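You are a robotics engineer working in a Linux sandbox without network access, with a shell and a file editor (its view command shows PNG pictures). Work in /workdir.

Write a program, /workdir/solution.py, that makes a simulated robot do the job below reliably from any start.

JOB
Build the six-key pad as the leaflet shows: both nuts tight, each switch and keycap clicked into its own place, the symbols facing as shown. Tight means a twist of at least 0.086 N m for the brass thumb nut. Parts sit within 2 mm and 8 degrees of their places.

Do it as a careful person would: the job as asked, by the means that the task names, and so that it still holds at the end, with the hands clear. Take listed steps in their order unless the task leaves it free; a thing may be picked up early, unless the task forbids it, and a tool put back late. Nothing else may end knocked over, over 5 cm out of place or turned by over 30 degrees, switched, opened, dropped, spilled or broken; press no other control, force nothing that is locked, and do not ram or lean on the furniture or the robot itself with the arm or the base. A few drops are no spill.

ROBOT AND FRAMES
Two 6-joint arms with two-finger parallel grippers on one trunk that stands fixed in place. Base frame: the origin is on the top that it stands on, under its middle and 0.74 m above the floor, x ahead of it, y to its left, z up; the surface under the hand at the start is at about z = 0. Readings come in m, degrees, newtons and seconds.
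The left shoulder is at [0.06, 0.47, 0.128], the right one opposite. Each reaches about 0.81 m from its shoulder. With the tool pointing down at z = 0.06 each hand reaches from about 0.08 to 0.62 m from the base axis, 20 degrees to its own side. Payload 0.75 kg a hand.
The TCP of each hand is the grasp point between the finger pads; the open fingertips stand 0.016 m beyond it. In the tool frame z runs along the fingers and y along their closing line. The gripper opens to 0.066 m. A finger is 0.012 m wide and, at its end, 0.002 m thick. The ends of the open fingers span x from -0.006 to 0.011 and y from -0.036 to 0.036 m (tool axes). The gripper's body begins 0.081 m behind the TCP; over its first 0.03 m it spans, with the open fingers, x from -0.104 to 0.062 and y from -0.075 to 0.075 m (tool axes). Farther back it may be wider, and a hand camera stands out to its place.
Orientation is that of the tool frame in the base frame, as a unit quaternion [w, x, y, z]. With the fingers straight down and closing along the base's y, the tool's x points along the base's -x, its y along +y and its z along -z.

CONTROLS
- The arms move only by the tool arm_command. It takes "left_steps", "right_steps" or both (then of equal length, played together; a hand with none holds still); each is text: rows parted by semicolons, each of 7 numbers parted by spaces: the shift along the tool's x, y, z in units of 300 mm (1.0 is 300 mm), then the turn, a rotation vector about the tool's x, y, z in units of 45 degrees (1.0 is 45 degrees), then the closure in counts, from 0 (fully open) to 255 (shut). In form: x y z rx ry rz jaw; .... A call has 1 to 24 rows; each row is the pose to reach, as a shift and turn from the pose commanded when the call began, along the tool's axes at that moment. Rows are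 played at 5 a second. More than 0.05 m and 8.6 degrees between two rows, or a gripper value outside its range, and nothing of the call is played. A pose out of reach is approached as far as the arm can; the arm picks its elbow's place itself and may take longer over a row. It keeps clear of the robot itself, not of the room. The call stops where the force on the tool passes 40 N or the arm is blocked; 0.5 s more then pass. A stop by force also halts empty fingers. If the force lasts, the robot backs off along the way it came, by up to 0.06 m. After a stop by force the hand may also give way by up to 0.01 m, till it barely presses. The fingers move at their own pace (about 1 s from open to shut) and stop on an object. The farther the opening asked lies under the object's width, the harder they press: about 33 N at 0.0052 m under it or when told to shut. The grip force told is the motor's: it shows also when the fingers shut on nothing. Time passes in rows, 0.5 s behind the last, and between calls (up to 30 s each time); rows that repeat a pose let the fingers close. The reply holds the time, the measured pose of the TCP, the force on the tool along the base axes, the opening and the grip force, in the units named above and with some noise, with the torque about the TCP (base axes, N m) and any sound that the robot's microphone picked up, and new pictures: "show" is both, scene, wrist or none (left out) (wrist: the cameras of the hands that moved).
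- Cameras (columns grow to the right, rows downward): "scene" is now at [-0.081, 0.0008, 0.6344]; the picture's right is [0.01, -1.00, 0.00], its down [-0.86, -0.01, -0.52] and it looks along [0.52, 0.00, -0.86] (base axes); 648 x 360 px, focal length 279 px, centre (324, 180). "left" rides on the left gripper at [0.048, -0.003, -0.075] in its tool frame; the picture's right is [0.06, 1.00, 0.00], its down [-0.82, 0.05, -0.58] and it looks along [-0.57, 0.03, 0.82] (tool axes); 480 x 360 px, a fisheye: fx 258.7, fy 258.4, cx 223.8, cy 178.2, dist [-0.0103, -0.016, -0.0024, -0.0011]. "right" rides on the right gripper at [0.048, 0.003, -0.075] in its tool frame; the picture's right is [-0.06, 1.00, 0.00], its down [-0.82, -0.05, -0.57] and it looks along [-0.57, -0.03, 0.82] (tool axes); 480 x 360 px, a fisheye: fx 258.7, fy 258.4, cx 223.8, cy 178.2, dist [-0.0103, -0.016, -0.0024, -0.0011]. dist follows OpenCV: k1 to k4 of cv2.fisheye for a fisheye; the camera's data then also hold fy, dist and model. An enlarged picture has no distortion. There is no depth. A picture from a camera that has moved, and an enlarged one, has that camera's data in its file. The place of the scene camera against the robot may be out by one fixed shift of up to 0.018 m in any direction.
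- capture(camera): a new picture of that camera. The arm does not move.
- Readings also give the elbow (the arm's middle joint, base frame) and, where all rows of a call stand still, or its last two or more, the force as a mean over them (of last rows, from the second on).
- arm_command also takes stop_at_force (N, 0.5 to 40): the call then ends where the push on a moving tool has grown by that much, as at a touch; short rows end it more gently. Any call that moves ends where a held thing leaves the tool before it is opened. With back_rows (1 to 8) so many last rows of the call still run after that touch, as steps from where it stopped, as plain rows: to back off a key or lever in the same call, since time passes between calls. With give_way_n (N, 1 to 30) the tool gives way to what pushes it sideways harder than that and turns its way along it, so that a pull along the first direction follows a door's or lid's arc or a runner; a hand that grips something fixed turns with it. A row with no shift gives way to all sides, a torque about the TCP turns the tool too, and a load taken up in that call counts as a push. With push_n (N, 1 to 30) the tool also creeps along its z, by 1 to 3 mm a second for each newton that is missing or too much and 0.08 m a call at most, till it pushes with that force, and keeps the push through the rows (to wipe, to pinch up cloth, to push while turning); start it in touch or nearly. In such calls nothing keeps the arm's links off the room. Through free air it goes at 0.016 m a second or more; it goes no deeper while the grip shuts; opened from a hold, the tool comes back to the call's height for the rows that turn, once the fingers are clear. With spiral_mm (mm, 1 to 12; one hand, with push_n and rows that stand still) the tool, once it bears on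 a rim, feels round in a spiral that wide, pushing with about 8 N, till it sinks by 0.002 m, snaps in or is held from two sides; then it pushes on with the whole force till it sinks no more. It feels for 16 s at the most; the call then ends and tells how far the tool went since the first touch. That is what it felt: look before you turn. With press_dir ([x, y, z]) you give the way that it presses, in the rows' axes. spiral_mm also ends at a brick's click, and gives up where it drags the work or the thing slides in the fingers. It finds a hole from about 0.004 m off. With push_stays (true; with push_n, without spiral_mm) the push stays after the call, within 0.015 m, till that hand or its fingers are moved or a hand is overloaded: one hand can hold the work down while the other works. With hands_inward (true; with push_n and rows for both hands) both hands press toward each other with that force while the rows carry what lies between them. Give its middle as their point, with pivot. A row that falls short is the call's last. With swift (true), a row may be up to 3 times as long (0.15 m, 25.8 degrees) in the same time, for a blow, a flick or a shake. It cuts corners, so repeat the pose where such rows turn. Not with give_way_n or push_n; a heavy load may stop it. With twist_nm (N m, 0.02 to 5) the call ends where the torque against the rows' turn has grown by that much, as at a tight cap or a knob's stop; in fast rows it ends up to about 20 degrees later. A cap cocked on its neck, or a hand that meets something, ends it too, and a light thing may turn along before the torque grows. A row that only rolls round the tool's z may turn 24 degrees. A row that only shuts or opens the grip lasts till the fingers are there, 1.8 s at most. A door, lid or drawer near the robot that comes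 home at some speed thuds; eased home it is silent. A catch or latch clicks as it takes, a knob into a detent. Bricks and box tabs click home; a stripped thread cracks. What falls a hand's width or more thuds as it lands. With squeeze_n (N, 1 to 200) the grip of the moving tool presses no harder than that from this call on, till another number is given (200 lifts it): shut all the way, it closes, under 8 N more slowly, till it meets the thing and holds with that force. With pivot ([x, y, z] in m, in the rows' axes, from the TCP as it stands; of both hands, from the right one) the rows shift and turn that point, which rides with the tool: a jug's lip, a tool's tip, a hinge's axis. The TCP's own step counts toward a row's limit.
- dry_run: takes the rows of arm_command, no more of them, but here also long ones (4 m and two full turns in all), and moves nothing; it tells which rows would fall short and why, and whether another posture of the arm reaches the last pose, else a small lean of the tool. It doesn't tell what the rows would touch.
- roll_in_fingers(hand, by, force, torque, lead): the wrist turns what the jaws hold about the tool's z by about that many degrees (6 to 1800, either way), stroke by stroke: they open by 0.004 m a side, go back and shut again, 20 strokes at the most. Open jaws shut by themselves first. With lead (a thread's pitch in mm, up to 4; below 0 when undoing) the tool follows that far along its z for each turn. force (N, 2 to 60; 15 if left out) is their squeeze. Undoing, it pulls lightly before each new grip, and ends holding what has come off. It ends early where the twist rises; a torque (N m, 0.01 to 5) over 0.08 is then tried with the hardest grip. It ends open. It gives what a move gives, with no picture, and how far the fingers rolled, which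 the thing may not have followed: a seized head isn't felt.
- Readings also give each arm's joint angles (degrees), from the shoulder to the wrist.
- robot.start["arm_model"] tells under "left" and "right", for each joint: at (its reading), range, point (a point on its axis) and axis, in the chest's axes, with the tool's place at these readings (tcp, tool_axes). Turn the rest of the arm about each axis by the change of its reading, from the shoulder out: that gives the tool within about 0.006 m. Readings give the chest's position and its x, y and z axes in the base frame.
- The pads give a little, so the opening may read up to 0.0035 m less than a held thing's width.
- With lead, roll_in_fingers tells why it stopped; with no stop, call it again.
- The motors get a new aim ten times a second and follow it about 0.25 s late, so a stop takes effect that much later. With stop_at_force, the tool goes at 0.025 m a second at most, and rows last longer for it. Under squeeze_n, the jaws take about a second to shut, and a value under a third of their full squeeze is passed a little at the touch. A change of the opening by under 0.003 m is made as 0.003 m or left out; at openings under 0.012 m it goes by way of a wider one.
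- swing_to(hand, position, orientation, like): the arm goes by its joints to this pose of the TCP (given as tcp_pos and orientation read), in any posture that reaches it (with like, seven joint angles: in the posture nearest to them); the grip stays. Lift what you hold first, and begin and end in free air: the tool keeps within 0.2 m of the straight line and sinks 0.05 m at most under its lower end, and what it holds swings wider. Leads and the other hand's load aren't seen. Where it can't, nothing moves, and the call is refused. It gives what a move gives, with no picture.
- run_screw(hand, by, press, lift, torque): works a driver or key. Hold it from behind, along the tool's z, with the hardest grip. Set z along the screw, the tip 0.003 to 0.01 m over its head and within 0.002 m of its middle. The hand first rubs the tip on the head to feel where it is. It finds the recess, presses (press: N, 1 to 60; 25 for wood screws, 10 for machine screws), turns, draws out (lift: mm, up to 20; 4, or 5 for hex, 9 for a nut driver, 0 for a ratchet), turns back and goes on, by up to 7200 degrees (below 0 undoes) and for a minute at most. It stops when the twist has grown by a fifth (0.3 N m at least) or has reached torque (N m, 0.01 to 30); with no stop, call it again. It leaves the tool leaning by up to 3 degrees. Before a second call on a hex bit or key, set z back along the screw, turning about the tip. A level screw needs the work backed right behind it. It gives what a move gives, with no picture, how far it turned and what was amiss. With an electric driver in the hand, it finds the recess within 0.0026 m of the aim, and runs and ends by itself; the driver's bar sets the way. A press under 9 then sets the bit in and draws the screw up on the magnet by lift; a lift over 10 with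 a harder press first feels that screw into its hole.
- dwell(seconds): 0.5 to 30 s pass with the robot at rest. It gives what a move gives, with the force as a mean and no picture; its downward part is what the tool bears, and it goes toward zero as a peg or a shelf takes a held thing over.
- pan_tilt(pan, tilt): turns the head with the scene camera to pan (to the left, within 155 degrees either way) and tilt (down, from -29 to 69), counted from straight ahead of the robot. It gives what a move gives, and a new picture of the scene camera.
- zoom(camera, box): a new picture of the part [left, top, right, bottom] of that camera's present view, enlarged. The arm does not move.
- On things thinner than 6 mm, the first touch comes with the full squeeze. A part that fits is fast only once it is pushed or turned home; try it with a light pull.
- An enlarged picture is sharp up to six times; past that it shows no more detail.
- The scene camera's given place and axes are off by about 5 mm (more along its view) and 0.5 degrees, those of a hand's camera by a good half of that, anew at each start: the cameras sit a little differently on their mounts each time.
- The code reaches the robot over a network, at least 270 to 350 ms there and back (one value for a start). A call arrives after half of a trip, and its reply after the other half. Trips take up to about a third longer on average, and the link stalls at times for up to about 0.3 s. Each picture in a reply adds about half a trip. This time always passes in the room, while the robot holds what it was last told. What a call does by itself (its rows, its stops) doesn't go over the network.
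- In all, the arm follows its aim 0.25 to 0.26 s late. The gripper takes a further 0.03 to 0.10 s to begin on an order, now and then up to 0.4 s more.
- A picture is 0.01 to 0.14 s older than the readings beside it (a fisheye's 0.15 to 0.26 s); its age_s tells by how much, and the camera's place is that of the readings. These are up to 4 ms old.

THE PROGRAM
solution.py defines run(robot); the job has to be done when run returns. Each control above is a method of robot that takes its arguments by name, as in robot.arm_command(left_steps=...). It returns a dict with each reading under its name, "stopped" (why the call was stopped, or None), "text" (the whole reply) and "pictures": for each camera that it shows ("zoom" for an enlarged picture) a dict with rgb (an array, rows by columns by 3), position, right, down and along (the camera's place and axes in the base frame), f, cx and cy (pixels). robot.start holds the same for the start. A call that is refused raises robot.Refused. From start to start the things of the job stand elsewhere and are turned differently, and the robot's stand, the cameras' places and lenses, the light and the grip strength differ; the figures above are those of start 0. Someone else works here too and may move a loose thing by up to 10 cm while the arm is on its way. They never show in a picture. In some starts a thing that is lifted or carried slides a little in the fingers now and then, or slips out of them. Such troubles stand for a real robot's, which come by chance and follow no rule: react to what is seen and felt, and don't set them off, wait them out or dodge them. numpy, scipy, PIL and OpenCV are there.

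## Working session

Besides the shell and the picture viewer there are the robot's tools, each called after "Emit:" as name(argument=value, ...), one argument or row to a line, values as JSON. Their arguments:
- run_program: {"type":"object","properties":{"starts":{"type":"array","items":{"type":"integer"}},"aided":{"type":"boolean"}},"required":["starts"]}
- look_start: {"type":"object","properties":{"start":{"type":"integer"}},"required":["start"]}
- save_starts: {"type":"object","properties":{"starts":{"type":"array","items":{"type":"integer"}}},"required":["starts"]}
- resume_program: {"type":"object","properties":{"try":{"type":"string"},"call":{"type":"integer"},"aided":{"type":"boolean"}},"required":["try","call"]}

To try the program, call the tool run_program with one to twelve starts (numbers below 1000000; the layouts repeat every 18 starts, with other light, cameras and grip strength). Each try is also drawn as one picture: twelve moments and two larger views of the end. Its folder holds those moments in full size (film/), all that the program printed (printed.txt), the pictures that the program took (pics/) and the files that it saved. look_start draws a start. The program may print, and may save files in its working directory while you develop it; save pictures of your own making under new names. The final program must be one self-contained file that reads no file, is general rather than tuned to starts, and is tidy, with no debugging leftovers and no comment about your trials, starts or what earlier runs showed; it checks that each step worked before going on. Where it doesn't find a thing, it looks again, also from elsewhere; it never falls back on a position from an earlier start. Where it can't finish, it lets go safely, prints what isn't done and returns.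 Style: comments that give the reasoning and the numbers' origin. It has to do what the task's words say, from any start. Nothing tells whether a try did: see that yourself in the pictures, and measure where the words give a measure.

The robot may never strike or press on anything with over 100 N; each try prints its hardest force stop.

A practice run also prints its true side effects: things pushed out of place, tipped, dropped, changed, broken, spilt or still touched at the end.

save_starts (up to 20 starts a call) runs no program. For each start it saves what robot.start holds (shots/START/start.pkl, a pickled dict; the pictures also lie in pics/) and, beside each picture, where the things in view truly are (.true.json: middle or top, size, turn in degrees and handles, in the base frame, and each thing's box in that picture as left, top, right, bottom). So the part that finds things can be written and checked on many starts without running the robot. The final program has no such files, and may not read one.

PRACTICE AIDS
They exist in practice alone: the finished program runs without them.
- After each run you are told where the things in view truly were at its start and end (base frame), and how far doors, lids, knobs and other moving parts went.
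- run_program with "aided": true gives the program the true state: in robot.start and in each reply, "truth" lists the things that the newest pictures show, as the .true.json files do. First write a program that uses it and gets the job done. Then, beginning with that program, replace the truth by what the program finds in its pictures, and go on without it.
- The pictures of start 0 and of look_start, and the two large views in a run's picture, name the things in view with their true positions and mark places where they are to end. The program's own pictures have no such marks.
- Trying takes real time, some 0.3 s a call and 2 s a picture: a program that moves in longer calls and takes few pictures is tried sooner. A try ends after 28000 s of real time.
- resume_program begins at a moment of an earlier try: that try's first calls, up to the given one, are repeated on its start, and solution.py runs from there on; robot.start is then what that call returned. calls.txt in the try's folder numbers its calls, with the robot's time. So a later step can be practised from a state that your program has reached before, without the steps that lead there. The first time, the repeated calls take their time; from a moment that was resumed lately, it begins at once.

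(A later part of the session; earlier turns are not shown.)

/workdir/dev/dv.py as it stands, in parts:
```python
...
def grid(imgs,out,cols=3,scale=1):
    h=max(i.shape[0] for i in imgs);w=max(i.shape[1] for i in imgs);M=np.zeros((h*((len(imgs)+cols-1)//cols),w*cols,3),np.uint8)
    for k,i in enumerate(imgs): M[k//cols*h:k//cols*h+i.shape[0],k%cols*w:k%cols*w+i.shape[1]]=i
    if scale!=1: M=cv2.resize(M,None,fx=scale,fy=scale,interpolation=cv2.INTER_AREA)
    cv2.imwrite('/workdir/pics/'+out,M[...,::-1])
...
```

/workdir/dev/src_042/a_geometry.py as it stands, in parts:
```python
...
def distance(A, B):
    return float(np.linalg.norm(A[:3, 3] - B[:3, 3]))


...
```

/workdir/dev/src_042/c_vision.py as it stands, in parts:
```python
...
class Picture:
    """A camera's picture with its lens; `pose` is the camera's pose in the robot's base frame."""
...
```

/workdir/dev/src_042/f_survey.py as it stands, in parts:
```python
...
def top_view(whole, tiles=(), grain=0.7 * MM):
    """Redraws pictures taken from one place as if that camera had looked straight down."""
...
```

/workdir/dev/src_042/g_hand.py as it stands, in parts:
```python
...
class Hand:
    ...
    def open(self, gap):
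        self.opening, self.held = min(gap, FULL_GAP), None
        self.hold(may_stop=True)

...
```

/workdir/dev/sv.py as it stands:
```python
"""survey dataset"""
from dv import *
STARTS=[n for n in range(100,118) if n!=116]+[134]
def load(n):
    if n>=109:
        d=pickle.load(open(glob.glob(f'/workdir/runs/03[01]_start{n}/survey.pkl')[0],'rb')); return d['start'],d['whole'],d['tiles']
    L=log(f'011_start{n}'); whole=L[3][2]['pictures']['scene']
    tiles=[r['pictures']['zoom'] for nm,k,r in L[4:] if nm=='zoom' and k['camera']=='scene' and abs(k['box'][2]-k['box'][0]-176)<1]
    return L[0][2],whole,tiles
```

```bash
cd /workdir; cat dev/seg.sh dev/tr.sh; ls; ls runs 2>/dev/null | tail -3; d=$(ls -d */042*/ 2>/dev/null | head -1); echo $d; f=$(find . -path "*042*" -name trace.txt | grep 126); echo $f; grep -n "===== white" $f; awk '/===== white/{p=1} /===== teal/{p=0} p' $f | cut -c1-170 | grep -v "travel\|held \|pad ov" | head -90
```

```text
#!/bin/bash
# seg.sh run start from to [exclude]
grep -v " cal ${5:+\\|$5}" /workdir/runs/$(printf %03d $((10#$1)))_start$2/trace.txt | sed 's/stops so far: [0-9]*, the hardest at [0-9]* N//; s/  */ /g' | cut -c1-${W:-190} | awk -v a=$3 -v b=$4 '{n=$0; sub(/^\[ */,"",n); split(n,x," "); if (x[1]+0>=a && x[1]+0<=b) print}'
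#!/bin/bash
# tr.sh run start pattern before [after] [max]
f=/workdir/runs/$(printf %03d $((10#$1)))_start$2/trace.txt
grep -v " cal \|travel" $f | cut -c1-170 | grep -m${6:-1} -B$4 -A${5:-0} -- "$3" | sed 's/  */ /g'
dev
mont.py
pics
runs
shots
solution.py
src
start0
042_start133
042_start135
042_start152
runs/042_start118/
./runs/042_start126/trace.txt
578:[1189 1886.7] ===== white keycap cpu 141
628:[1273 2000.5] ===== white keycap cpu 155
[1189 1886.7] ===== white keycap cpu 141
[1189 1886.7]   grasp left seat 1.9 open 30 [0.   0.   3.87] 
[1192 1892.4]   loose ov196 0.96/321 [ 0.74  0.43  0.91 -0.18  0.03 -0.07] at [183.63 -77.11   1.  ] tilt 0 colour [142. 137. 130.] med [146. 145. 137.] misfit 0.1 [0.98,
[1192 1892.4]   grasp left seat 1.9 open 30 [0.   0.   3.87] 
[1195 1896.1]   loose ov197 0.95/404 [ 0.16 -0.08 -0.41 -0.06 -0.01  0.01] at [183.57 -76.94   0.59] tilt 0 colour [132. 126. 120.] med [142. 141. 133.] misfit 0.4 [0.97,
[1206 1910.5]   settle [-0.14 -0.51 -0.37  0.16  0.06 -0.06]
[1207 1912.1]   closed F[0.2, -2.8, 1.0] Tz0.00 gap16.3
[1215 1925.2]   both [-1.37 -0.6  16.43 -0.3   0.   -0.35] aside 1.54 h 16.46 F[0.6, -0.2, 2.3] Tz-0.03 gap16.3
[1217 1930.4]   settle [-0.04  0.61 -0.73 -0.36  0.22  0.17]
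[1221 1933.0]   both [-0.43  0.17  7.63  0.11 -0.06 -0.06] aside 0.47 h 7.65 F[-0.7, 0.7, 2.0] Tz0.02 gap16.3
[1223 1938.3]   settle [-0.06  0.14  0.27  0.13  0.09  0.18]
[1225 1941.5]   press (3, 6, 6) F[0.8, -0.6, 7.1] Tz-0.06 gap16.3 [ 0.83  0.36 -0.29]
[1228 1942.8]   both [ 0.74  0.32  1.28  0.1  -0.1  -0.22] aside 0.83 h 1.29 F[1.6, -1.7, 8.7] Tz-0.03 gap16.3
[1229 1947.3]     press (8, 10, 10) F[-0.9, 2.0, 9.2] Tz-0.01 gap16.3 [-0.03  0.07 -0.1 ]
[1230 1948.8]     press (12, 14, 14) F[0.3, -1.7, 11.5] Tz-0.06 gap16.3 [-0.11 -0.03 -0.05]
[1231 1950.2]     press (16, 18, 18) F[-1.1, 0.0, 13.8] Tz-0.01 gap16.3 [-0.01 -0.22 -0.87]
[1232 1951.7]     press (20, 22, 22) F[1.8, -1.0, 14.9] Tz-0.06 gap16.3 [-0.22 -0.33 -0.76]
[1233 1953.2]     press (24, 26, 26) F[2.1, -4.8, 16.4] Tz-0.01 gap16.3 [-0.03 -0.15 -1.02]
[1234 1954.6]     press (28, 30, 30) F[1.2, -2.7, 18.8] Tz0.04 gap16.6 [ 0.07 -0.05 -0.98]
[1235 1956.1]     press (32, 34, 34) F[2.2, -3.5, 21.2] Tz-0.03 gap16.6 [ 0.02 -0.1  -0.17]
[1236 1957.5]     press (36, 38, 38) F[2.4, -3.7, 23.1] Tz-0.09 gap16.6 [ 0.01 -0.07 -0.38]
[1236 1957.5]   click False F[2.4, -3.7, 23.1] Tz-0.09 gap16.6
[1242 1962.9]   seated white keycap ov206 0.96/377 [ 0.71  0.73 -0.63  0.04 -0.38  0.05] aside 1.02 h -0.59 
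[1248 1974.3]     settle [ 0.63 -0.94 -0.35  0.09  0.08  0.03]
[1250 1977.3]       press (8, 10, 10) F[1.9, -2.3, 10.0] Tz-0.05 gap0.0 [ 0.4   0.24 -0.56]
[1251 1978.7]       press (12, 14, 14) F[0.0, 0.0, 11.8] Tz-0.04 gap0.0 [ 0.34  0.23 -0.01]
[1252 1980.2]       press (16, 18, 18) F[1.4, -2.1, 15.9] Tz-0.05 gap0.0 [ 0.43  0.23 -0.08]
[1253 1981.6]       press (20, 22, 22) F[1.6, -2.1, 19.0] Tz-0.08 gap0.0 [ 0.38  0.11 -0.04]
[1254 1983.1]       press (24, 26, 26) F[2.3, -0.2, 20.9] Tz-0.04 gap0.0 [0.38 0.12 0.  ]
[1255 1984.5]       press (28, 30, 30) F[-0.2, 2.2, 21.2] Tz-0.03 gap0.0 [ 0.44  0.24 -0.13]
[1256 1986.0]       press (32, 34, 34) F[2.3, -0.2, 22.2] Tz-0.05 gap0.0 [ 0.38  0.22 -0.01]
[1257 1987.5]       press (36, 38, 38) F[1.1, 0.5, 25.9] Tz-0.01 gap0.0 [ 0.39  0.21 -0.  ]
[1257 1987.5]     click False F[1.1, 0.5, 25.9] Tz-0.01 gap0.0
[1258 1989.1]   TAMP False
[1261 1990.5]   seated white keycap ov208 0.88/380 [ 0.16  0.31  0.06 -3.7   9.23 -0.38] aside 0.43 h 1.19 
[1261 1990.5] PRINT The white keycap: it is not home.
[1261 1990.5] free hands
[1273 2000.5] survey missing [] base [251.61 120.47   0.     0.     0.    -1.48]
[1273 2000.5] ===== white keycap cpu 155
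[1273 2000.5]   grasp left seat 0.2 open 30 [0. 0. 3.] 
[1277 2014.6]   loose ov209 0.82/350 [-0.3  -0.4   0.4  -0.3   0.11 -0.07] at [203.16 121.49  32.42] tilt 10 colour [153. 166. 275.] med [147. 129.  72.] misfit 3.4 [0.98
[1277 2014.6]   grasp left seat 0.2 open 30 [0. 0. 3.] 
[1281 2019.5]   loose ov211 0.75/450 [-0.26 -0.14  0.05 -0.18  0.43 -0.15] at [202.9  121.37  32.52] tilt 11 colour [131. 131. 130.] med [168. 158. 145.] misfit 0.5 [0.99
[1285 2025.8]   settle [-0.46  0.43 -0.13 -0.12 -0.05 -0.25]
[1286 2027.5]   closed F[0.8, -1.0, 3.2] Tz-0.07 gap16.1
[1287 2028.9]     press (8, 10, 10) F[1.6, -2.2, 10.9] Tz-0.03 gap16.1 [-0.    0.   -0.09]
[1288 2030.4]     press (12, 14, 14) F[1.0, -1.0, 14.3] Tz-0.08 gap16.1 [-0.  0.  0.]
[1289 2031.8]     press (16, 18, 18) F[-0.3, 0.6, 15.2] Tz-0.04 gap16.1 [-0.05 -0.02 -0.08]
[1290 2033.3]     press (20, 22, 22) F[0.4, -1.5, 17.6] Tz-0.10 gap16.1 [ 0.04 -0.03  0.01]
[1291 2034.8]     press (24, 26, 26) F[0.8, -0.7, 18.7] Tz-0.04 gap16.3 [-0.06 -0.   -0.18]
[1292 2036.2]     press (28, 30, 30) F[0.6, -1.0, 20.8] Tz-0.03 gap16.3 [-0.07  0.07 -0.5 ]
[1293 2037.7]     press (32, 34, 34) F[2.1, -2.9, 21.1] Tz-0.01 gap16.3 [-0.05  0.04 -0.5 ]
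[1294 2039.1]     press (36, 38, 38) F[1.0, 0.2, 22.8] Tz-0.05 gap16.3 [-0.04 -0.06 -1.04]
[1294 2039.1]   click False F[1.0, 0.2, 22.8] Tz-0.05 gap16.3
[1300 2044.5]       whole [-0.26  0.    0.    0.    0.    0.06]
[1302 2044.5]   seated white keycap ov214 0.90/408 [-0.32  0.33 -0.15  0.45  0.51  0.01] aside 0.46 h -0.07 
[1306 2056.2]     settle [-0.03  0.59 -0.67  0.18 -0.08 -0.08]
[1308 2059.1]       press (8, 10, 10) F[2.0, -1.8, 8.7] Tz0.05 gap0.0 [ 0.16  0.44 -0.74]
[1309 2060.6]       press (12, 14, 14) F[1.9, 0.4, 12.0] Tz-0.02 gap0.0 [ 0.2   0.42 -0.07]
[1310 2062.0]       press (16, 18, 18) F[1.5, 1.8, 14.8] Tz0.03 gap0.0 [ 0.17  0.66 -0.1 ]
[1311 2063.5]       press (20, 22, 22) F[1.8, -1.3, 19.2] Tz-0.09 gap0.0 [ 0.12  0.64 -0.08]
[1312 2065.0]       press (24, 26, 26) F[2.3, -1.3, 22.1] Tz-0.09 gap0.0 [ 0.24  0.49 -0.11]
[1313 2066.4]       press (28, 30, 30) F[-0.7, 3.3, 21.1] Tz-0.02 gap0.0 [ 0.29  0.59 -0.01]
[1314 2067.9]       press (32, 34, 34) F[-0.7, 2.0, 24.1] Tz-0.06 gap0.0 [ 0.21  0.61 -0.13]
[1315 2069.3]       press (36, 38, 38) F[0.7, 2.2, 29.2] Tz0.01 gap0.0 [ 0.46  0.45 -0.19]
[1315 2069.3]     click False F[0.7, 2.2, 29.2] Tz0.01 gap0.0
[1316 2071.0]   TAMP False
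[1319 2072.4]   seated white keycap ov216 0.88/239 [-0.5   0.23  0.02 -0.43  0.21 -0.01] aside 0.56 h 0.07 
```

```bash
cd /workdir; cat dev/capstat.py; for r in 039 042; do python dev/capstat.py $r; done 2>&1 | cut -c1-220
```

```text
import sys,re,glob,numpy as np
rows=[]
for run in sys.argv[1:]:
  for f in sorted(glob.glob(f'/workdir/runs/{run}_start*/trace.txt')):
    part=None; both=None; presses=[]; snap=False
    for l in open(f):
        if '=====' in l: part=l.split('===== ')[1].split(' cpu')[0]; both=None; presses=[]
        if not part or 'keycap' not in part: continue
        if ' both ' in l: both=[float(x) for x in re.search(r'both \[(.*?)\]',l).group(1).split()]; presses=[]
        m=re.search(r'press \((\d+), (\d+), \d+\) F\[(.*?)\].*gap([\d.]+) \[(.*)\]',l)
        if m and int(m.group(2))>6: presses.append((int(m.group(2)),[float(x) for x in m.group(3).split(',')],[float(x) for x in m.group(5).split()]))
        if ' click ' in l and both and presses:
            rows.append((presses[-1][0],f.split('start')[1][:3],part[:5],'True' in l,both[0],both[1],both[2],both[3],both[4],both[5],max(p[1][2] for p in presses))); both=None
rows.sort(key=lambda r:(r[1],r[0]))
for s in sorted({r[1] for r in rows}):
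    print(s,' | '.join('%s%d/%.0f (%.1f %.1f)'%('' if r[3] else 'NO ',r[0],r[10],r[4],r[5]) for r in rows if r[1]==s))
100 18/16 (-0.2 0.2) | 22/16 (-0.2 -0.2) | 22/17 (-0.4 0.1) | 26/20 (-0.0 0.1) | 30/22 (-0.7 -0.2)
101 14/12 (-0.7 0.1) | 14/12 (0.3 -0.2) | 18/19 (0.3 0.2) | 18/17 (-0.1 0.1) | 26/19 (0.4 0.0) | 30/22 (0.4 0.2)
102 10/10 (-0.1 0.2) | 14/12 (0.7 0.2) | 14/12 (0.9 -0.1) | 18/16 (-0.6 0.2) | 26/19 (0.8 0.1) | 30/22 (0.5 0.2)
104 14/11 (-0.3 -0.1) | 18/16 (-0.6 -0.1) | 18/15 (-0.5 -0.2) | 26/18 (-0.7 -0.3) | 26/18 (-0.3 -0.3) | 34/22 (-0.4 -0.3)
105 14/12 (0.5 0.1) | 14/12 (0.6 0.2) | 18/16 (-0.2 0.0) | 26/20 (0.5 -0.1) | 30/19 (1.2 -0.1) | 30/20 (0.7 0.2)
106 10/11 (0.4 0.2) | 14/15 (0.3 -0.1) | 14/13 (-0.1 0.2) | 18/17 (0.6 -0.1) | 26/21 (0.3 0.2) | 30/21 (0.4 0.2)
107 14/12 (0.2 -0.1) | 14/16 (0.6 -0.1) | 18/18 (-0.5 -0.3) | 18/17 (0.4 -0.2) | 18/16 (1.1 -0.1) | 30/21 (0.5 -0.2)
114 18/16 (-0.6 0.1) | 18/14 (-0.5 0.1) | 18/17 (-0.3 -0.3) | 22/19 (-0.0 0.0) | 22/17 (-0.4 -0.0) | 22/18 (-0.4 0.2)
118 14/14 (-0.4 -0.1) | 14/11 (-0.5 -0.2) | 22/17 (-0.3 -0.3) | 30/23 (-0.6 -0.3)
120 14/12 (-0.1 -0.2) | 14/10 (0.6 0.2) | 14/11 (1.0 -0.0) | 18/13 (-0.7 0.2) | 18/14 (0.9 0.2) | 34/24 (0.6 0.1)
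121 18/17 (0.2 -0.2) | 22/16 (0.9 0.2) | 34/22 (-0.4 -0.0) | 38/24 (-0.0 0.1)
124 10/10 (0.5 0.1) | 14/12 (0.4 0.1) | 18/15 (0.6 -0.1) | 22/18 (0.6 0.0) | 30/21 (0.5 -0.0) | 30/21 (1.0 -0.2)
126 18/14 (-0.1 -0.1) | 18/14 (-0.5 0.1) | 18/14 (-0.1 -0.1) | 22/16 (-0.4 -0.1) | 22/18 (-0.5 0.1) | NO 38/23 (0.7 0.3)
128 10/11 (-0.6 0.0) | 14/10 (0.2 0.2) | 14/11 (0.3 0.2) | 18/18 (-0.9 -0.2) | 18/18 (0.5 0.3) | 26/22 (-0.3 0.1)
129 18/14 (0.6 -0.1) | 26/19 (0.6 -0.0) | 26/19 (0.7 0.1) | 30/21 (0.5 0.1)
130 NO 38/23 (0.8 -0.1)
131 14/13 (-0.8 -0.0) | 14/13 (-0.2 -0.1) | 14/11 (-0.5 0.1) | 18/16 (-0.3 -0.0) | 22/15 (-0.2 0.1) | 22/18 (-0.2 -0.2)
```

```bash
cd /workdir; cat src/d_arm.py
```

```text
from c_vision import *


# ---------------------------------------------------------------- the arm's geometry and its errors

JOINTS = [0, 1, 3, 4, 5, 6]             # the third of the seven readings is no joint
GIVE = np.array([0, 0.134, 0.118, 0, 0, 0])     # degrees that shoulder and elbow yield to 1 N m
DOWN = pose(np.diag([-1.0, 1.0, -1.0]))  # fingers down, camera looking along the base's x


def reading(reply, side):
    w, x, y, z = reply[side + "_orientation"]
    return pose(Rotation.from_quat([x, y, z, w]).as_matrix(), reply[side + "_tcp_pos"])


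class Chain:
    """An arm's kinematics from robot.start["arm_model"]; joint angles are in degrees."""

    def __init__(self, start, side):
        model, chest = start["arm_model"][side], np.array(start["chest position"])
        self.at = np.array(model["at"])[JOINTS]
        self.limits = np.array(model["range"])[JOINTS]
        self.points = np.array(model["point"])[JOINTS] + chest
        self.axes = unit(np.array(model["axis"])[JOINTS])
        self.home = pose(nearest_rotation(np.array(model["tool_axes"]).T), np.array(model["tcp"]) + chest)
        self.offsets, self.mount, self.flange = np.zeros(6), np.eye(4), np.eye(4)

    def frames(self, q):
        """The tool's pose, and a point on each joint's axis and that axis."""
        T, points, axes = self.mount, [], []
        for axis, point, a in zip(self.axes, self.points, (q + self.offsets - self.at) * DEG):
            points.append(T[:3, :3] @ point + T[:3, 3])
            axes.append(T[:3, :3] @ axis)
            R = rotation(axis * a)
            T = T @ pose(R, point - R @ point)
        return T @ self.home @ self.flange, np.array(points), np.array(axes)

    def tool(self, q):
        return self.frames(q)[0]

    def jacobian(self, q):
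        T, points, axes = self.frames(q)
        return T, np.r_[np.cross(axes, T[:3, 3] - points).T, axes.T] * DEG

    def solve(self, goal, q):
        """The joint angles near q for a pose, or None."""
        for _ in range(25):
            T, J = self.jacobian(q)
            miss = np.r_[goal[:3, 3] - T[:3, 3], to_vector(goal @ inverse(T))[3:]]
            if np.abs(miss).max() < 2e-6:
                return q
            step = np.linalg.solve(J.T @ J + 1e-10 * np.eye(6), J.T @ miss)
            q = q + step * min(1, 25 / np.abs(step).max())
        return None

    def loads(self, q):
        """Gravity's torque on each joint (N m), with guessed link masses."""
        T, points, axes = self.frames(q)
        middles = np.r_[(points[1:5] + points[2:6]) / 2, [apply(T, (0, 0, -0.09))]]
        weights = np.outer((0.8, 0.4, 0.35, 0.3, 0.6), (0, 0, -9.81))
        return np.array([np.cross(middles[max(j - 1, 0):] - points[j], weights[max(j - 1, 0):]).sum(0) @ axes[j]
                         for j in range(6)])

    def slack(self, q):
        """How far each joint sags under its order, and how far friction lets it trail (degrees).

        Both were fitted to the readings after some 250 free moves.
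        """
        load = self.loads(q)
        return load * GIVE, (0.1, 0.1, 0.08, 0.18, 0.2, 0.18) + np.abs(load) * (0, 0.075, 0.075, 0, 0, 0)
```

```bash
cd /workdir; cat dev/w1.py | head -30; ls runs/042_start135/pics | head -30 | tr '\n' ' '; ls runs/042_start135/pics | grep scene.png | tr '\n' ' '; cat runs/042_start135/pics/$(ls runs/042_start135/pics | grep zoom.json | head -1); echo; grep -h "survey missing" runs/042_*/trace.txt | grep -c . ; grep -h "survey missing" runs/042_*/trace.txt | grep -v "missing \[\]" | cut -c1-150 | sed 's/base \[.*//' | sed 's/.*missing//' | sort | uniq -c; nproc; df -h /workdir | tail -1
```

```text
from dv import *
from k_job import *
import re
def wides(run,s):
    d='/workdir/runs/%03d_start%d/'%(run,s); L=open(d+'trace.txt').read().split('\n')
    files=sorted((f for f in glob.glob(d+'pics/*_right.png')+glob.glob(d+'pics/*_left.png') if '/000_' not in f),key=lambda f:int(os.path.basename(f).split('_')[0]))
    ev=[]; part=None
    for i,l in enumerate(L):
        if '=====' in l: part=l.split('===== ')[1].split(' cpu')[0]
        if ' whole ' in l:
            m=next((re.search(r'ov(\d+)',x) for x in L[i+1:i+3] if re.search(r'ov(\d+)',x)),None)
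            ev.append((part,int(m.group(1)) if m else None,l))
    assert len(ev)==len(files),(len(ev),len(files))
    for f,(part,ov,l) in zip(files,ev):
        if ov is None: continue
        n,p,shape,stages,screen,fit=pickle.load(open(d+'ov/%03d.pkl'%(ov-1),'rb'))
        j=json.load(open(f[:-3]+'json')); j['rgb']=cv2.imread(f)[...,::-1].copy()
        pic=Picture(j); pic.pose=p.pose
        room=Room.__new__(Room); room.base,room.parts=Thing('base',base_shape()),kit()
        for q in room.parts:
            if q.name==part: break
            q.mounted=True
        yield pic,room,stages[0][0][0],screen,part,l
if __name__=='__main__':
  for s in map(int,sys.argv[1:]):
    for pic,room,T,screen,part,l in list(wides(42,s))[:9]:
        out=[]
        for nuts in (0,1):
            sh=room.pad()
            if nuts:
000_left.json 000_left.png 000_right.json 000_right.png 000_scene.json 000_scene.png 001_scene.json 001_scene.png 007_scene.json 007_scene.png 008_zoom.json 008_zoom.png 009_zoom.json 009_zoom.png 010_zoom.json 010_zoom.png 011_zoom.json 011_zoom.png 012_zoom.json 012_zoom.png 013_zoom.json 013_zoom.png 014_zoom.json 014_zoom.png 015_zoom.json 015_zoom.png 016_zoom.json 016_zoom.png 020_zoom.json 020_zoom.png 000_scene.png 001_scene.png 007_scene.png 081_scene.png 1050_scene.png 1260_scene.png 1351_scene.png 1440_scene.png 1538_scene.png 1621_scene.png 1762_scene.png 1863_scene.png 1873_scene.png 244_scene.png {"position": [-0.0854, 0.0001, 0.6303], "right": [0.0007, -1.0, 0.0], "down": [-0.8824, -0.0006, -0.4705], "along": [0.4705, 0.0003, -0.8824], "f": 1090.1, "cx": 915.4, "cy": 348.2, "age_s": 0.021}
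89
     20  ['black keycap'] 
      2  ['red switch'] 
2
/dev/vda        252G  8.3G   73G  11% /
```

```bash
cd /workdir; cat dev/mock.py; cat dev/dv.py; cat dev/ed.py
```

```text
"""kinematic mock: no vision, perfect arm"""
import trial
from trial import *
from sv import load,STARTS
POSES=pickle.load(open('/workdir/dev/poses.pkl','rb'))
class Refused(Exception): pass
class Mock:
    Refused=Refused
    def __init__(s,n):
        s.start=load(n)[0]; s.ch={k:Chain(s.start,k) for k in('left','right')}; s.t=0
        s.q={k:np.array(s.start[k+'_joint angles'])[JOINTS] for k in s.ch}; s.order={k:reading(s.start,k) for k in s.ch}; s.gap={k:66 for k in s.ch}; s.width=15; s.turned=0; s.worst=1; s.pressing=False
    def reply(s,text='',stopped=None):
        r={'text':text,'stopped':stopped,'time':s.t,'pictures':{'zoom':s.start['pictures']['left']}}
        for k,c in s.ch.items():
            q=s.q[k]; T=c.tool(q); x,y,z,w=Rotation.from_matrix(T[:3,:3]).as_quat()
            r.update({k+'_tcp_pos':T[:3,3],k+'_orientation':[w,x,y,z],k+'_joint angles':np.insert(q,2,0),k+'_finger_gap':s.gap[k]*MM,k+'_wrist_force':[0,0,0],k+'_wrist_torque':[0,0,0]})
        return r
    def arm_command(s,left_steps=None,right_steps=None,**o):
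        k='left' if left_steps else 'right'; rows=np.array([[float(v) for v in r.split()] for r in (left_steps or right_steps).split(';')]); c=s.ch[k]
        assert len(rows)<=24; last=s.order[k]; q=s.q[k]; q0=q
        for r in rows:
            T=s.order[k]@from_vector(r[:6]*((.3,)*3+(45*DEG,)*3))
            assert distance(T,last)<.05 and (angle(T,last)<8.6 or angle(T,last)<24 and abs(T[:3,2]@last[:3,2])>.99999),(distance(T,last),angle(T,last))
            q=c.solve(T,q); assert q is not None; assert (q>c.limits[:,0]).all() and (q<c.limits[:,1]).all(),q; last=T
        s.order[k]=last; sag,fr=c.slack(q); d=q+sag-q0; s.q[k]=q0+d-np.clip(d,-fr,fr); s.t+=len(rows)*.2+.85
        s.gap[k]=66*(1-rows[-1,6]/255) if rows[-1,6]<255 else s.width
        if 'twist_nm' in o:
            s.turned+=abs(q[5]-q0[5])
            if s.turned>2500: s.order[k]=c.tool(s.q[k]); return s.reply('','torque')
        if 'spiral_mm' in o: s.order[k]=c.tool(s.q[k])
        return s.reply('heard: snap' if s.gap[k]<17.2 and s.gap[k]!=17 and s.q[k] is not None and o.get('may') is None and s.pressing else '')
    def dry_run(s,**k): return {'text':'every row is in reach'}
    def dwell(s,seconds): s.t+=seconds+.35; return s.reply()
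    def zoom(s,**k): s.t+=.5; return s.reply()
    capture=pan_tilt=zoom
    def swing_to(s,hand,position,orientation):
        w,x,y,z=orientation; s.order[hand]=pose(Rotation.from_quat([x,y,z,w]).as_matrix(),position); s.t+=1.5; return s.reply()
def body(R):
    job=Job(R); room=job.room; n=N[0]
    for x,T in zip([room.leaflet,room.tray,*room.stands,room.base,*room.parts],POSES[n]): x.pose=T.copy()
    for p in room.parts[2:4]: p.pose=flat(p.pose)
    for p in room.parts[:2]:
        if p.pose[2,3]>.008 and tilt(p.pose)<3: p.pose[2,3]=.014
    job.park()
    for h in job.hands:
        sg=[]; sight_landmark(h,sg); print(h.side,len(sg),end=' '); h.park()
    job.survey=lambda **k:job.park()
    job.build(room.parts); job.park(); print('done',n,end=' ')
N=[0]
def setup():
    def bf(pic,shape,stages,screen): G=stages[0][0]; return Fit(G[len(G)//3 if len(G)%3==0 and len(G)<13 else len(G)//2],1,100)
    i_sight.best_fit=k_job.best_fit=bf; trial.overlay=lambda *a:0
    i_sight.refine=lambda pic,sh,T,*a:Fit(T,1,100); trial.col=lambda p:''
    i_sight.symbol_match=k_job.symbol_match=lambda *a:0
    i_sight.search_closely=lambda *a:Fit(np.eye(4),1); i_sight.calibrate=lambda s:np.zeros(1); i_sight.Sighting=lambda *a:None; k_job.calibrate=lambda s:np.zeros(1)
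    def close(hand,part,grasp,width,o=j_skills.close_on): M[0].width=width-1; o(hand,part,grasp,width)
    k_job.close_on=close
    def ins(hand,seat,o=j_skills.insert): M[0].turned=0; return o(hand,seat)
    k_job.insert=ins
M=[0]
if __name__=='__main__':
    n=int(sys.argv[1]); N[0]=n; os.makedirs('/tmp/mock%d'%n,exist_ok=True); os.chdir('/tmp/mock%d'%n); os.makedirs('ov',exist_ok=True); setup(); M[0]=Mock(n)
    _p=trial.patch
    trial.patch=lambda name,*a,**k:None if name=='calibrate' else _p(name,*a,**k)
    def pr(s,goal,*a,**k):
        M[0].pressing=a[-1]>9; s.glide(shift(z=(-1.0*(a[-1]>9) if isinstance(s.held,Nut) else -(s.held.landing/MM-.5)*(a[-1]<9))*MM)@goal); M[0].pressing=False
    Hand.press=pr
    trial.main(M[0],body)
"""dev helpers"""
import sys,pickle,json,glob,os
sys.path.insert(0,'/workdir/src')
from c_vision import *
np.set_printoptions(precision=2,suppress=True,linewidth=200)
def show(T): x=to_vector(T); return np.r_[x[:3]*1000,x[3:]/DEG]
def draw(pic,sh,T,img=None,col=(255,0,255),k=1,screen=None,step=3):
    img=cv2.resize(pic.rgb,None,fx=k,fy=k,interpolation=cv2.INTER_CUBIC) if img is None else img
    for u in (Outline(pic,sh,T,step,screen).pixels+.5)*k-.5: cv2.circle(img,(int(round(u[0]*16)),int(round(u[1]*16))),6,col,-1,cv2.LINE_AA,4)
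    return img
def grid(imgs,out,cols=3,scale=1):
    h=max(i.shape[0] for i in imgs);w=max(i.shape[1] for i in imgs);M=np.zeros((h*((len(imgs)+cols-1)//cols),w*cols,3),np.uint8)
    for k,i in enumerate(imgs): M[k//cols*h:k//cols*h+i.shape[0],k%cols*w:k%cols*w+i.shape[1]]=i
    if scale!=1: M=cv2.resize(M,None,fx=scale,fy=scale,interpolation=cv2.INTER_AREA)
    cv2.imwrite('/workdir/pics/'+out,M[...,::-1])
def log(run): return pickle.load(open(glob.glob(f'/workdir/runs/{run}*/log.pkl')[0],'rb'))
def truth(n):
    out={}
    for m in (n%18,n%18+18,n%18+36):
        for f in glob.glob(f'/workdir/shots/{m}/pics/*.true.json'):
            for t in json.load(open(f))['things']:
                k=t['name']
                if k in out and np.linalg.norm(np.subtract(out[k]['centre'],t['centre']))>.01: k+='2'
                out[k]=t
    return out
def tcp(r,s):
    q=r[s+'_orientation']; return pose(Rotation.from_quat([*q[1:],q[0]]).as_matrix(),r[s+'_tcp_pos'])
def bundle(groups,make,par,free,rounds=(4,3,2),prior=None,pw=0.3,screen=None):
    """groups: list of dict(pics=[(pic,arg)],T=pose,T0=); make(arg,**par)->Shape. Linearised joint solve."""
    for r in rounds:
        for it in range(2):
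            H=np.eye(len(free))*pw**2; g=np.zeros(len(free)); back=[]; shares=[]
            for G in groups:
                Js=[];Ps=[];rs=[];ws=[]
                for pic,arg in G['pics']:
                    sh=make(arg,**par); o=Outline(pic,sh,G['T'],screen=G.get('screen'))
                    if len(o.points)<5: continue
                    o.match(r); res,J=o.misfit(G['T']); e=sh.edges[o.edge]; d=e[:,3:6]-e[:,:3]; t=((o.points-e[:,:3])*d).sum(1)/(d*d).sum(1)
                    cols=[]
                    for k in free:
                        key=(str(arg),k)
                        e2=make(arg,**{**par,k:par[k]+1e-3}).edges[o.edge]
                        dp=(e2[:,:3]+(e2[:,3:6]-e2[:,:3])*t[:,None]-o.points)/1e-3
                        cols.append((J[:,:3]*dp).sum(1))
                    Js.append(J);Ps.append(np.stack(cols,1));rs.append(res);ws.append(o.weights/(1+(res/max(.5,r*.3))**2)); shares.append(np.mean((np.abs(res)<1)*np.minimum(1,o.weights/.4)))
                J,P,res,w=map(np.concatenate,(Js,Ps,rs,ws))
                L=np.diag(1/np.array(prior or (.05,.05,.05,1,1,1))**2)*10
                A=J.T@(J*w[:,None])+L; b=J.T@(res*w)-(L@to_vector(inverse(G['T0'])@G['T']) if 'T0' in G else 0); Bm=J.T@(P*w[:,None]); Ai=np.linalg.inv(A)
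                H+=P.T@(P*w[:,None])-Bm.T@Ai@Bm; g+=P.T@(res*w)-Bm.T@Ai@b; back.append((Ai,b,Bm))
            x=np.linalg.solve(H,g); par={**par,**{k:par[k]+v for k,v in zip(free,x)}}
            for G,(Ai,b,Bm) in zip(groups,back): G['T']=G['T']@from_vector(Ai@(b-Bm@x))
    print({k:(round(float(par[k]),2),round(float(s),2)) for k,s in zip(free,np.sqrt(np.diag(np.linalg.inv(H))))},'share',np.round(np.percentile(shares,[0,25,50,100]),2))
    return par
"""small edit helpers"""
def sub(f,a,b,n=1):
    s=open(f).read(); assert s.count(a)>=1,(f,a); assert n!=1 or s.count(a)==1,(f,a,s.count(a)); open(f,'w').write(s.replace(a,b))
def between(f,a,b,new):
    s=open(f).read(); i=s.index(a); j=s.index(b,i) if b else len(s); open(f,'w').write(s[:i]+new+s[j:])
```

```bash
cd /workdir; grep "survey missing\|PRINT\|DROP" runs/042_start135/trace.txt | cut -c1-150 | head -20; cat > dev/ch.py <<'EOF'
from dv import *
from k_job import *
def pic(f):
    j=json.load(open(f[:-3]+'json')); j['rgb']=cv2.imread(f)[...,::-1].copy(); return Picture(j)
def view(run,s,n):
    d='/workdir/runs/%03d_start%d/pics/'%(run,s); w=pic(d+'%03d_scene.png'%n); t=[]
    for k in range(n+1,n+10):
        f=d+'%03d_zoom.png'%k
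        if os.path.exists(f) and distance(pic(f).pose,w.pose)<.01: t.append(pic(f))
    return top_view(w,t)
def diff(a,b):
    ra,rb=(8*np.sqrt(cv2.GaussianBlur(x.smooth,(0,0),1.5)+8) for x in (a,b))
    g=np.median((ra/rb)[::9,::9].reshape(-1,3),axis=0)
    return np.linalg.norm(ra-rb*g,axis=2)
if __name__=='__main__':
    s,m,n=map(int,sys.argv[1:]); a,b=view(42,s,m),view(42,s,n); d=diff(a,b)
    print(np.percentile(d,[50,90,99,99.9]))
    crop=lambda x:x[150:950,300:1200]
    grid([crop(a.rgb),crop(b.rgb),crop(np.repeat((d*6).clip(0,255).astype(np.uint8)[...,None],3,2))],'ch.png',3,0.62)
EOF
cd dev; python ch.py 135 1260 1351
```

```text
[  73  112.4] survey missing [] base [280.32  77.7    0.     0.     0.   -89.4 ]
[ 206  316.1] PRINT The switch plate: stopped in row 1 (right hand): the held thing left the tool; the commanded pose is now the measured one.
[ 220  325.3] survey missing [] base [279.94  77.41   0.     0.     0.   -89.62]
[ 984 1558.7] PRINT The green switch: the jaws shut to 0.0 mm.
[ 997 1566.2] survey missing [] base [280.36  76.91   0.     0.     0.   -89.71]
[1190 1879.1]     DROP white keycap tcp [0.2727, 0.1204, 0.068]
[1190 1879.1] PRINT The white keycap: INJECTED drop.
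[1204 1887.2] survey missing [] base [279.84  77.88   0.     0.     0.   -89.98]
[1279 1963.5] PRINT The white keycap: the jaws shut to 0.0 mm.
[1295 1979.6] survey missing [] base [279.84  77.88   0.     0.     0.   -89.98]
[1369 2055.8] PRINT The white keycap: the jaws shut to 0.0 mm.
[1384 2071.4] survey missing [] base [279.84  77.88   0.     0.     0.   -89.98]
[1467 2155.2] PRINT The white keycap: the jaws shut to 0.0 mm.
[1482 2171.5] survey missing [] base [279.85  77.89   0.     0.     0.   -89.98]
[1550 2235.6] PRINT The white keycap: it shows differently from each side.
[1565 2253.6] survey missing [] base [279.85  77.89   0.     0.     0.   -89.98]
[1691 2327.6] PRINT The white keycap: a straight move leaves the arm's reach.
[1706 2346.5] survey missing [] base [279.84  77.88   0.     0.     0.   -89.98]
[1792 2425.8] PRINT The white keycap: the jaws shut to 0.0 mm.
[1807 2440.5] survey missing [] base [279.85  77.88   0.     0.     0.   -89.97]
[0.27 0.69 1.4  2.05]
```

```bash
cd /workdir/dev; python ch.py 135 1050 1260
```

```text
[ 0.29  0.81  6.55 49.31]
```

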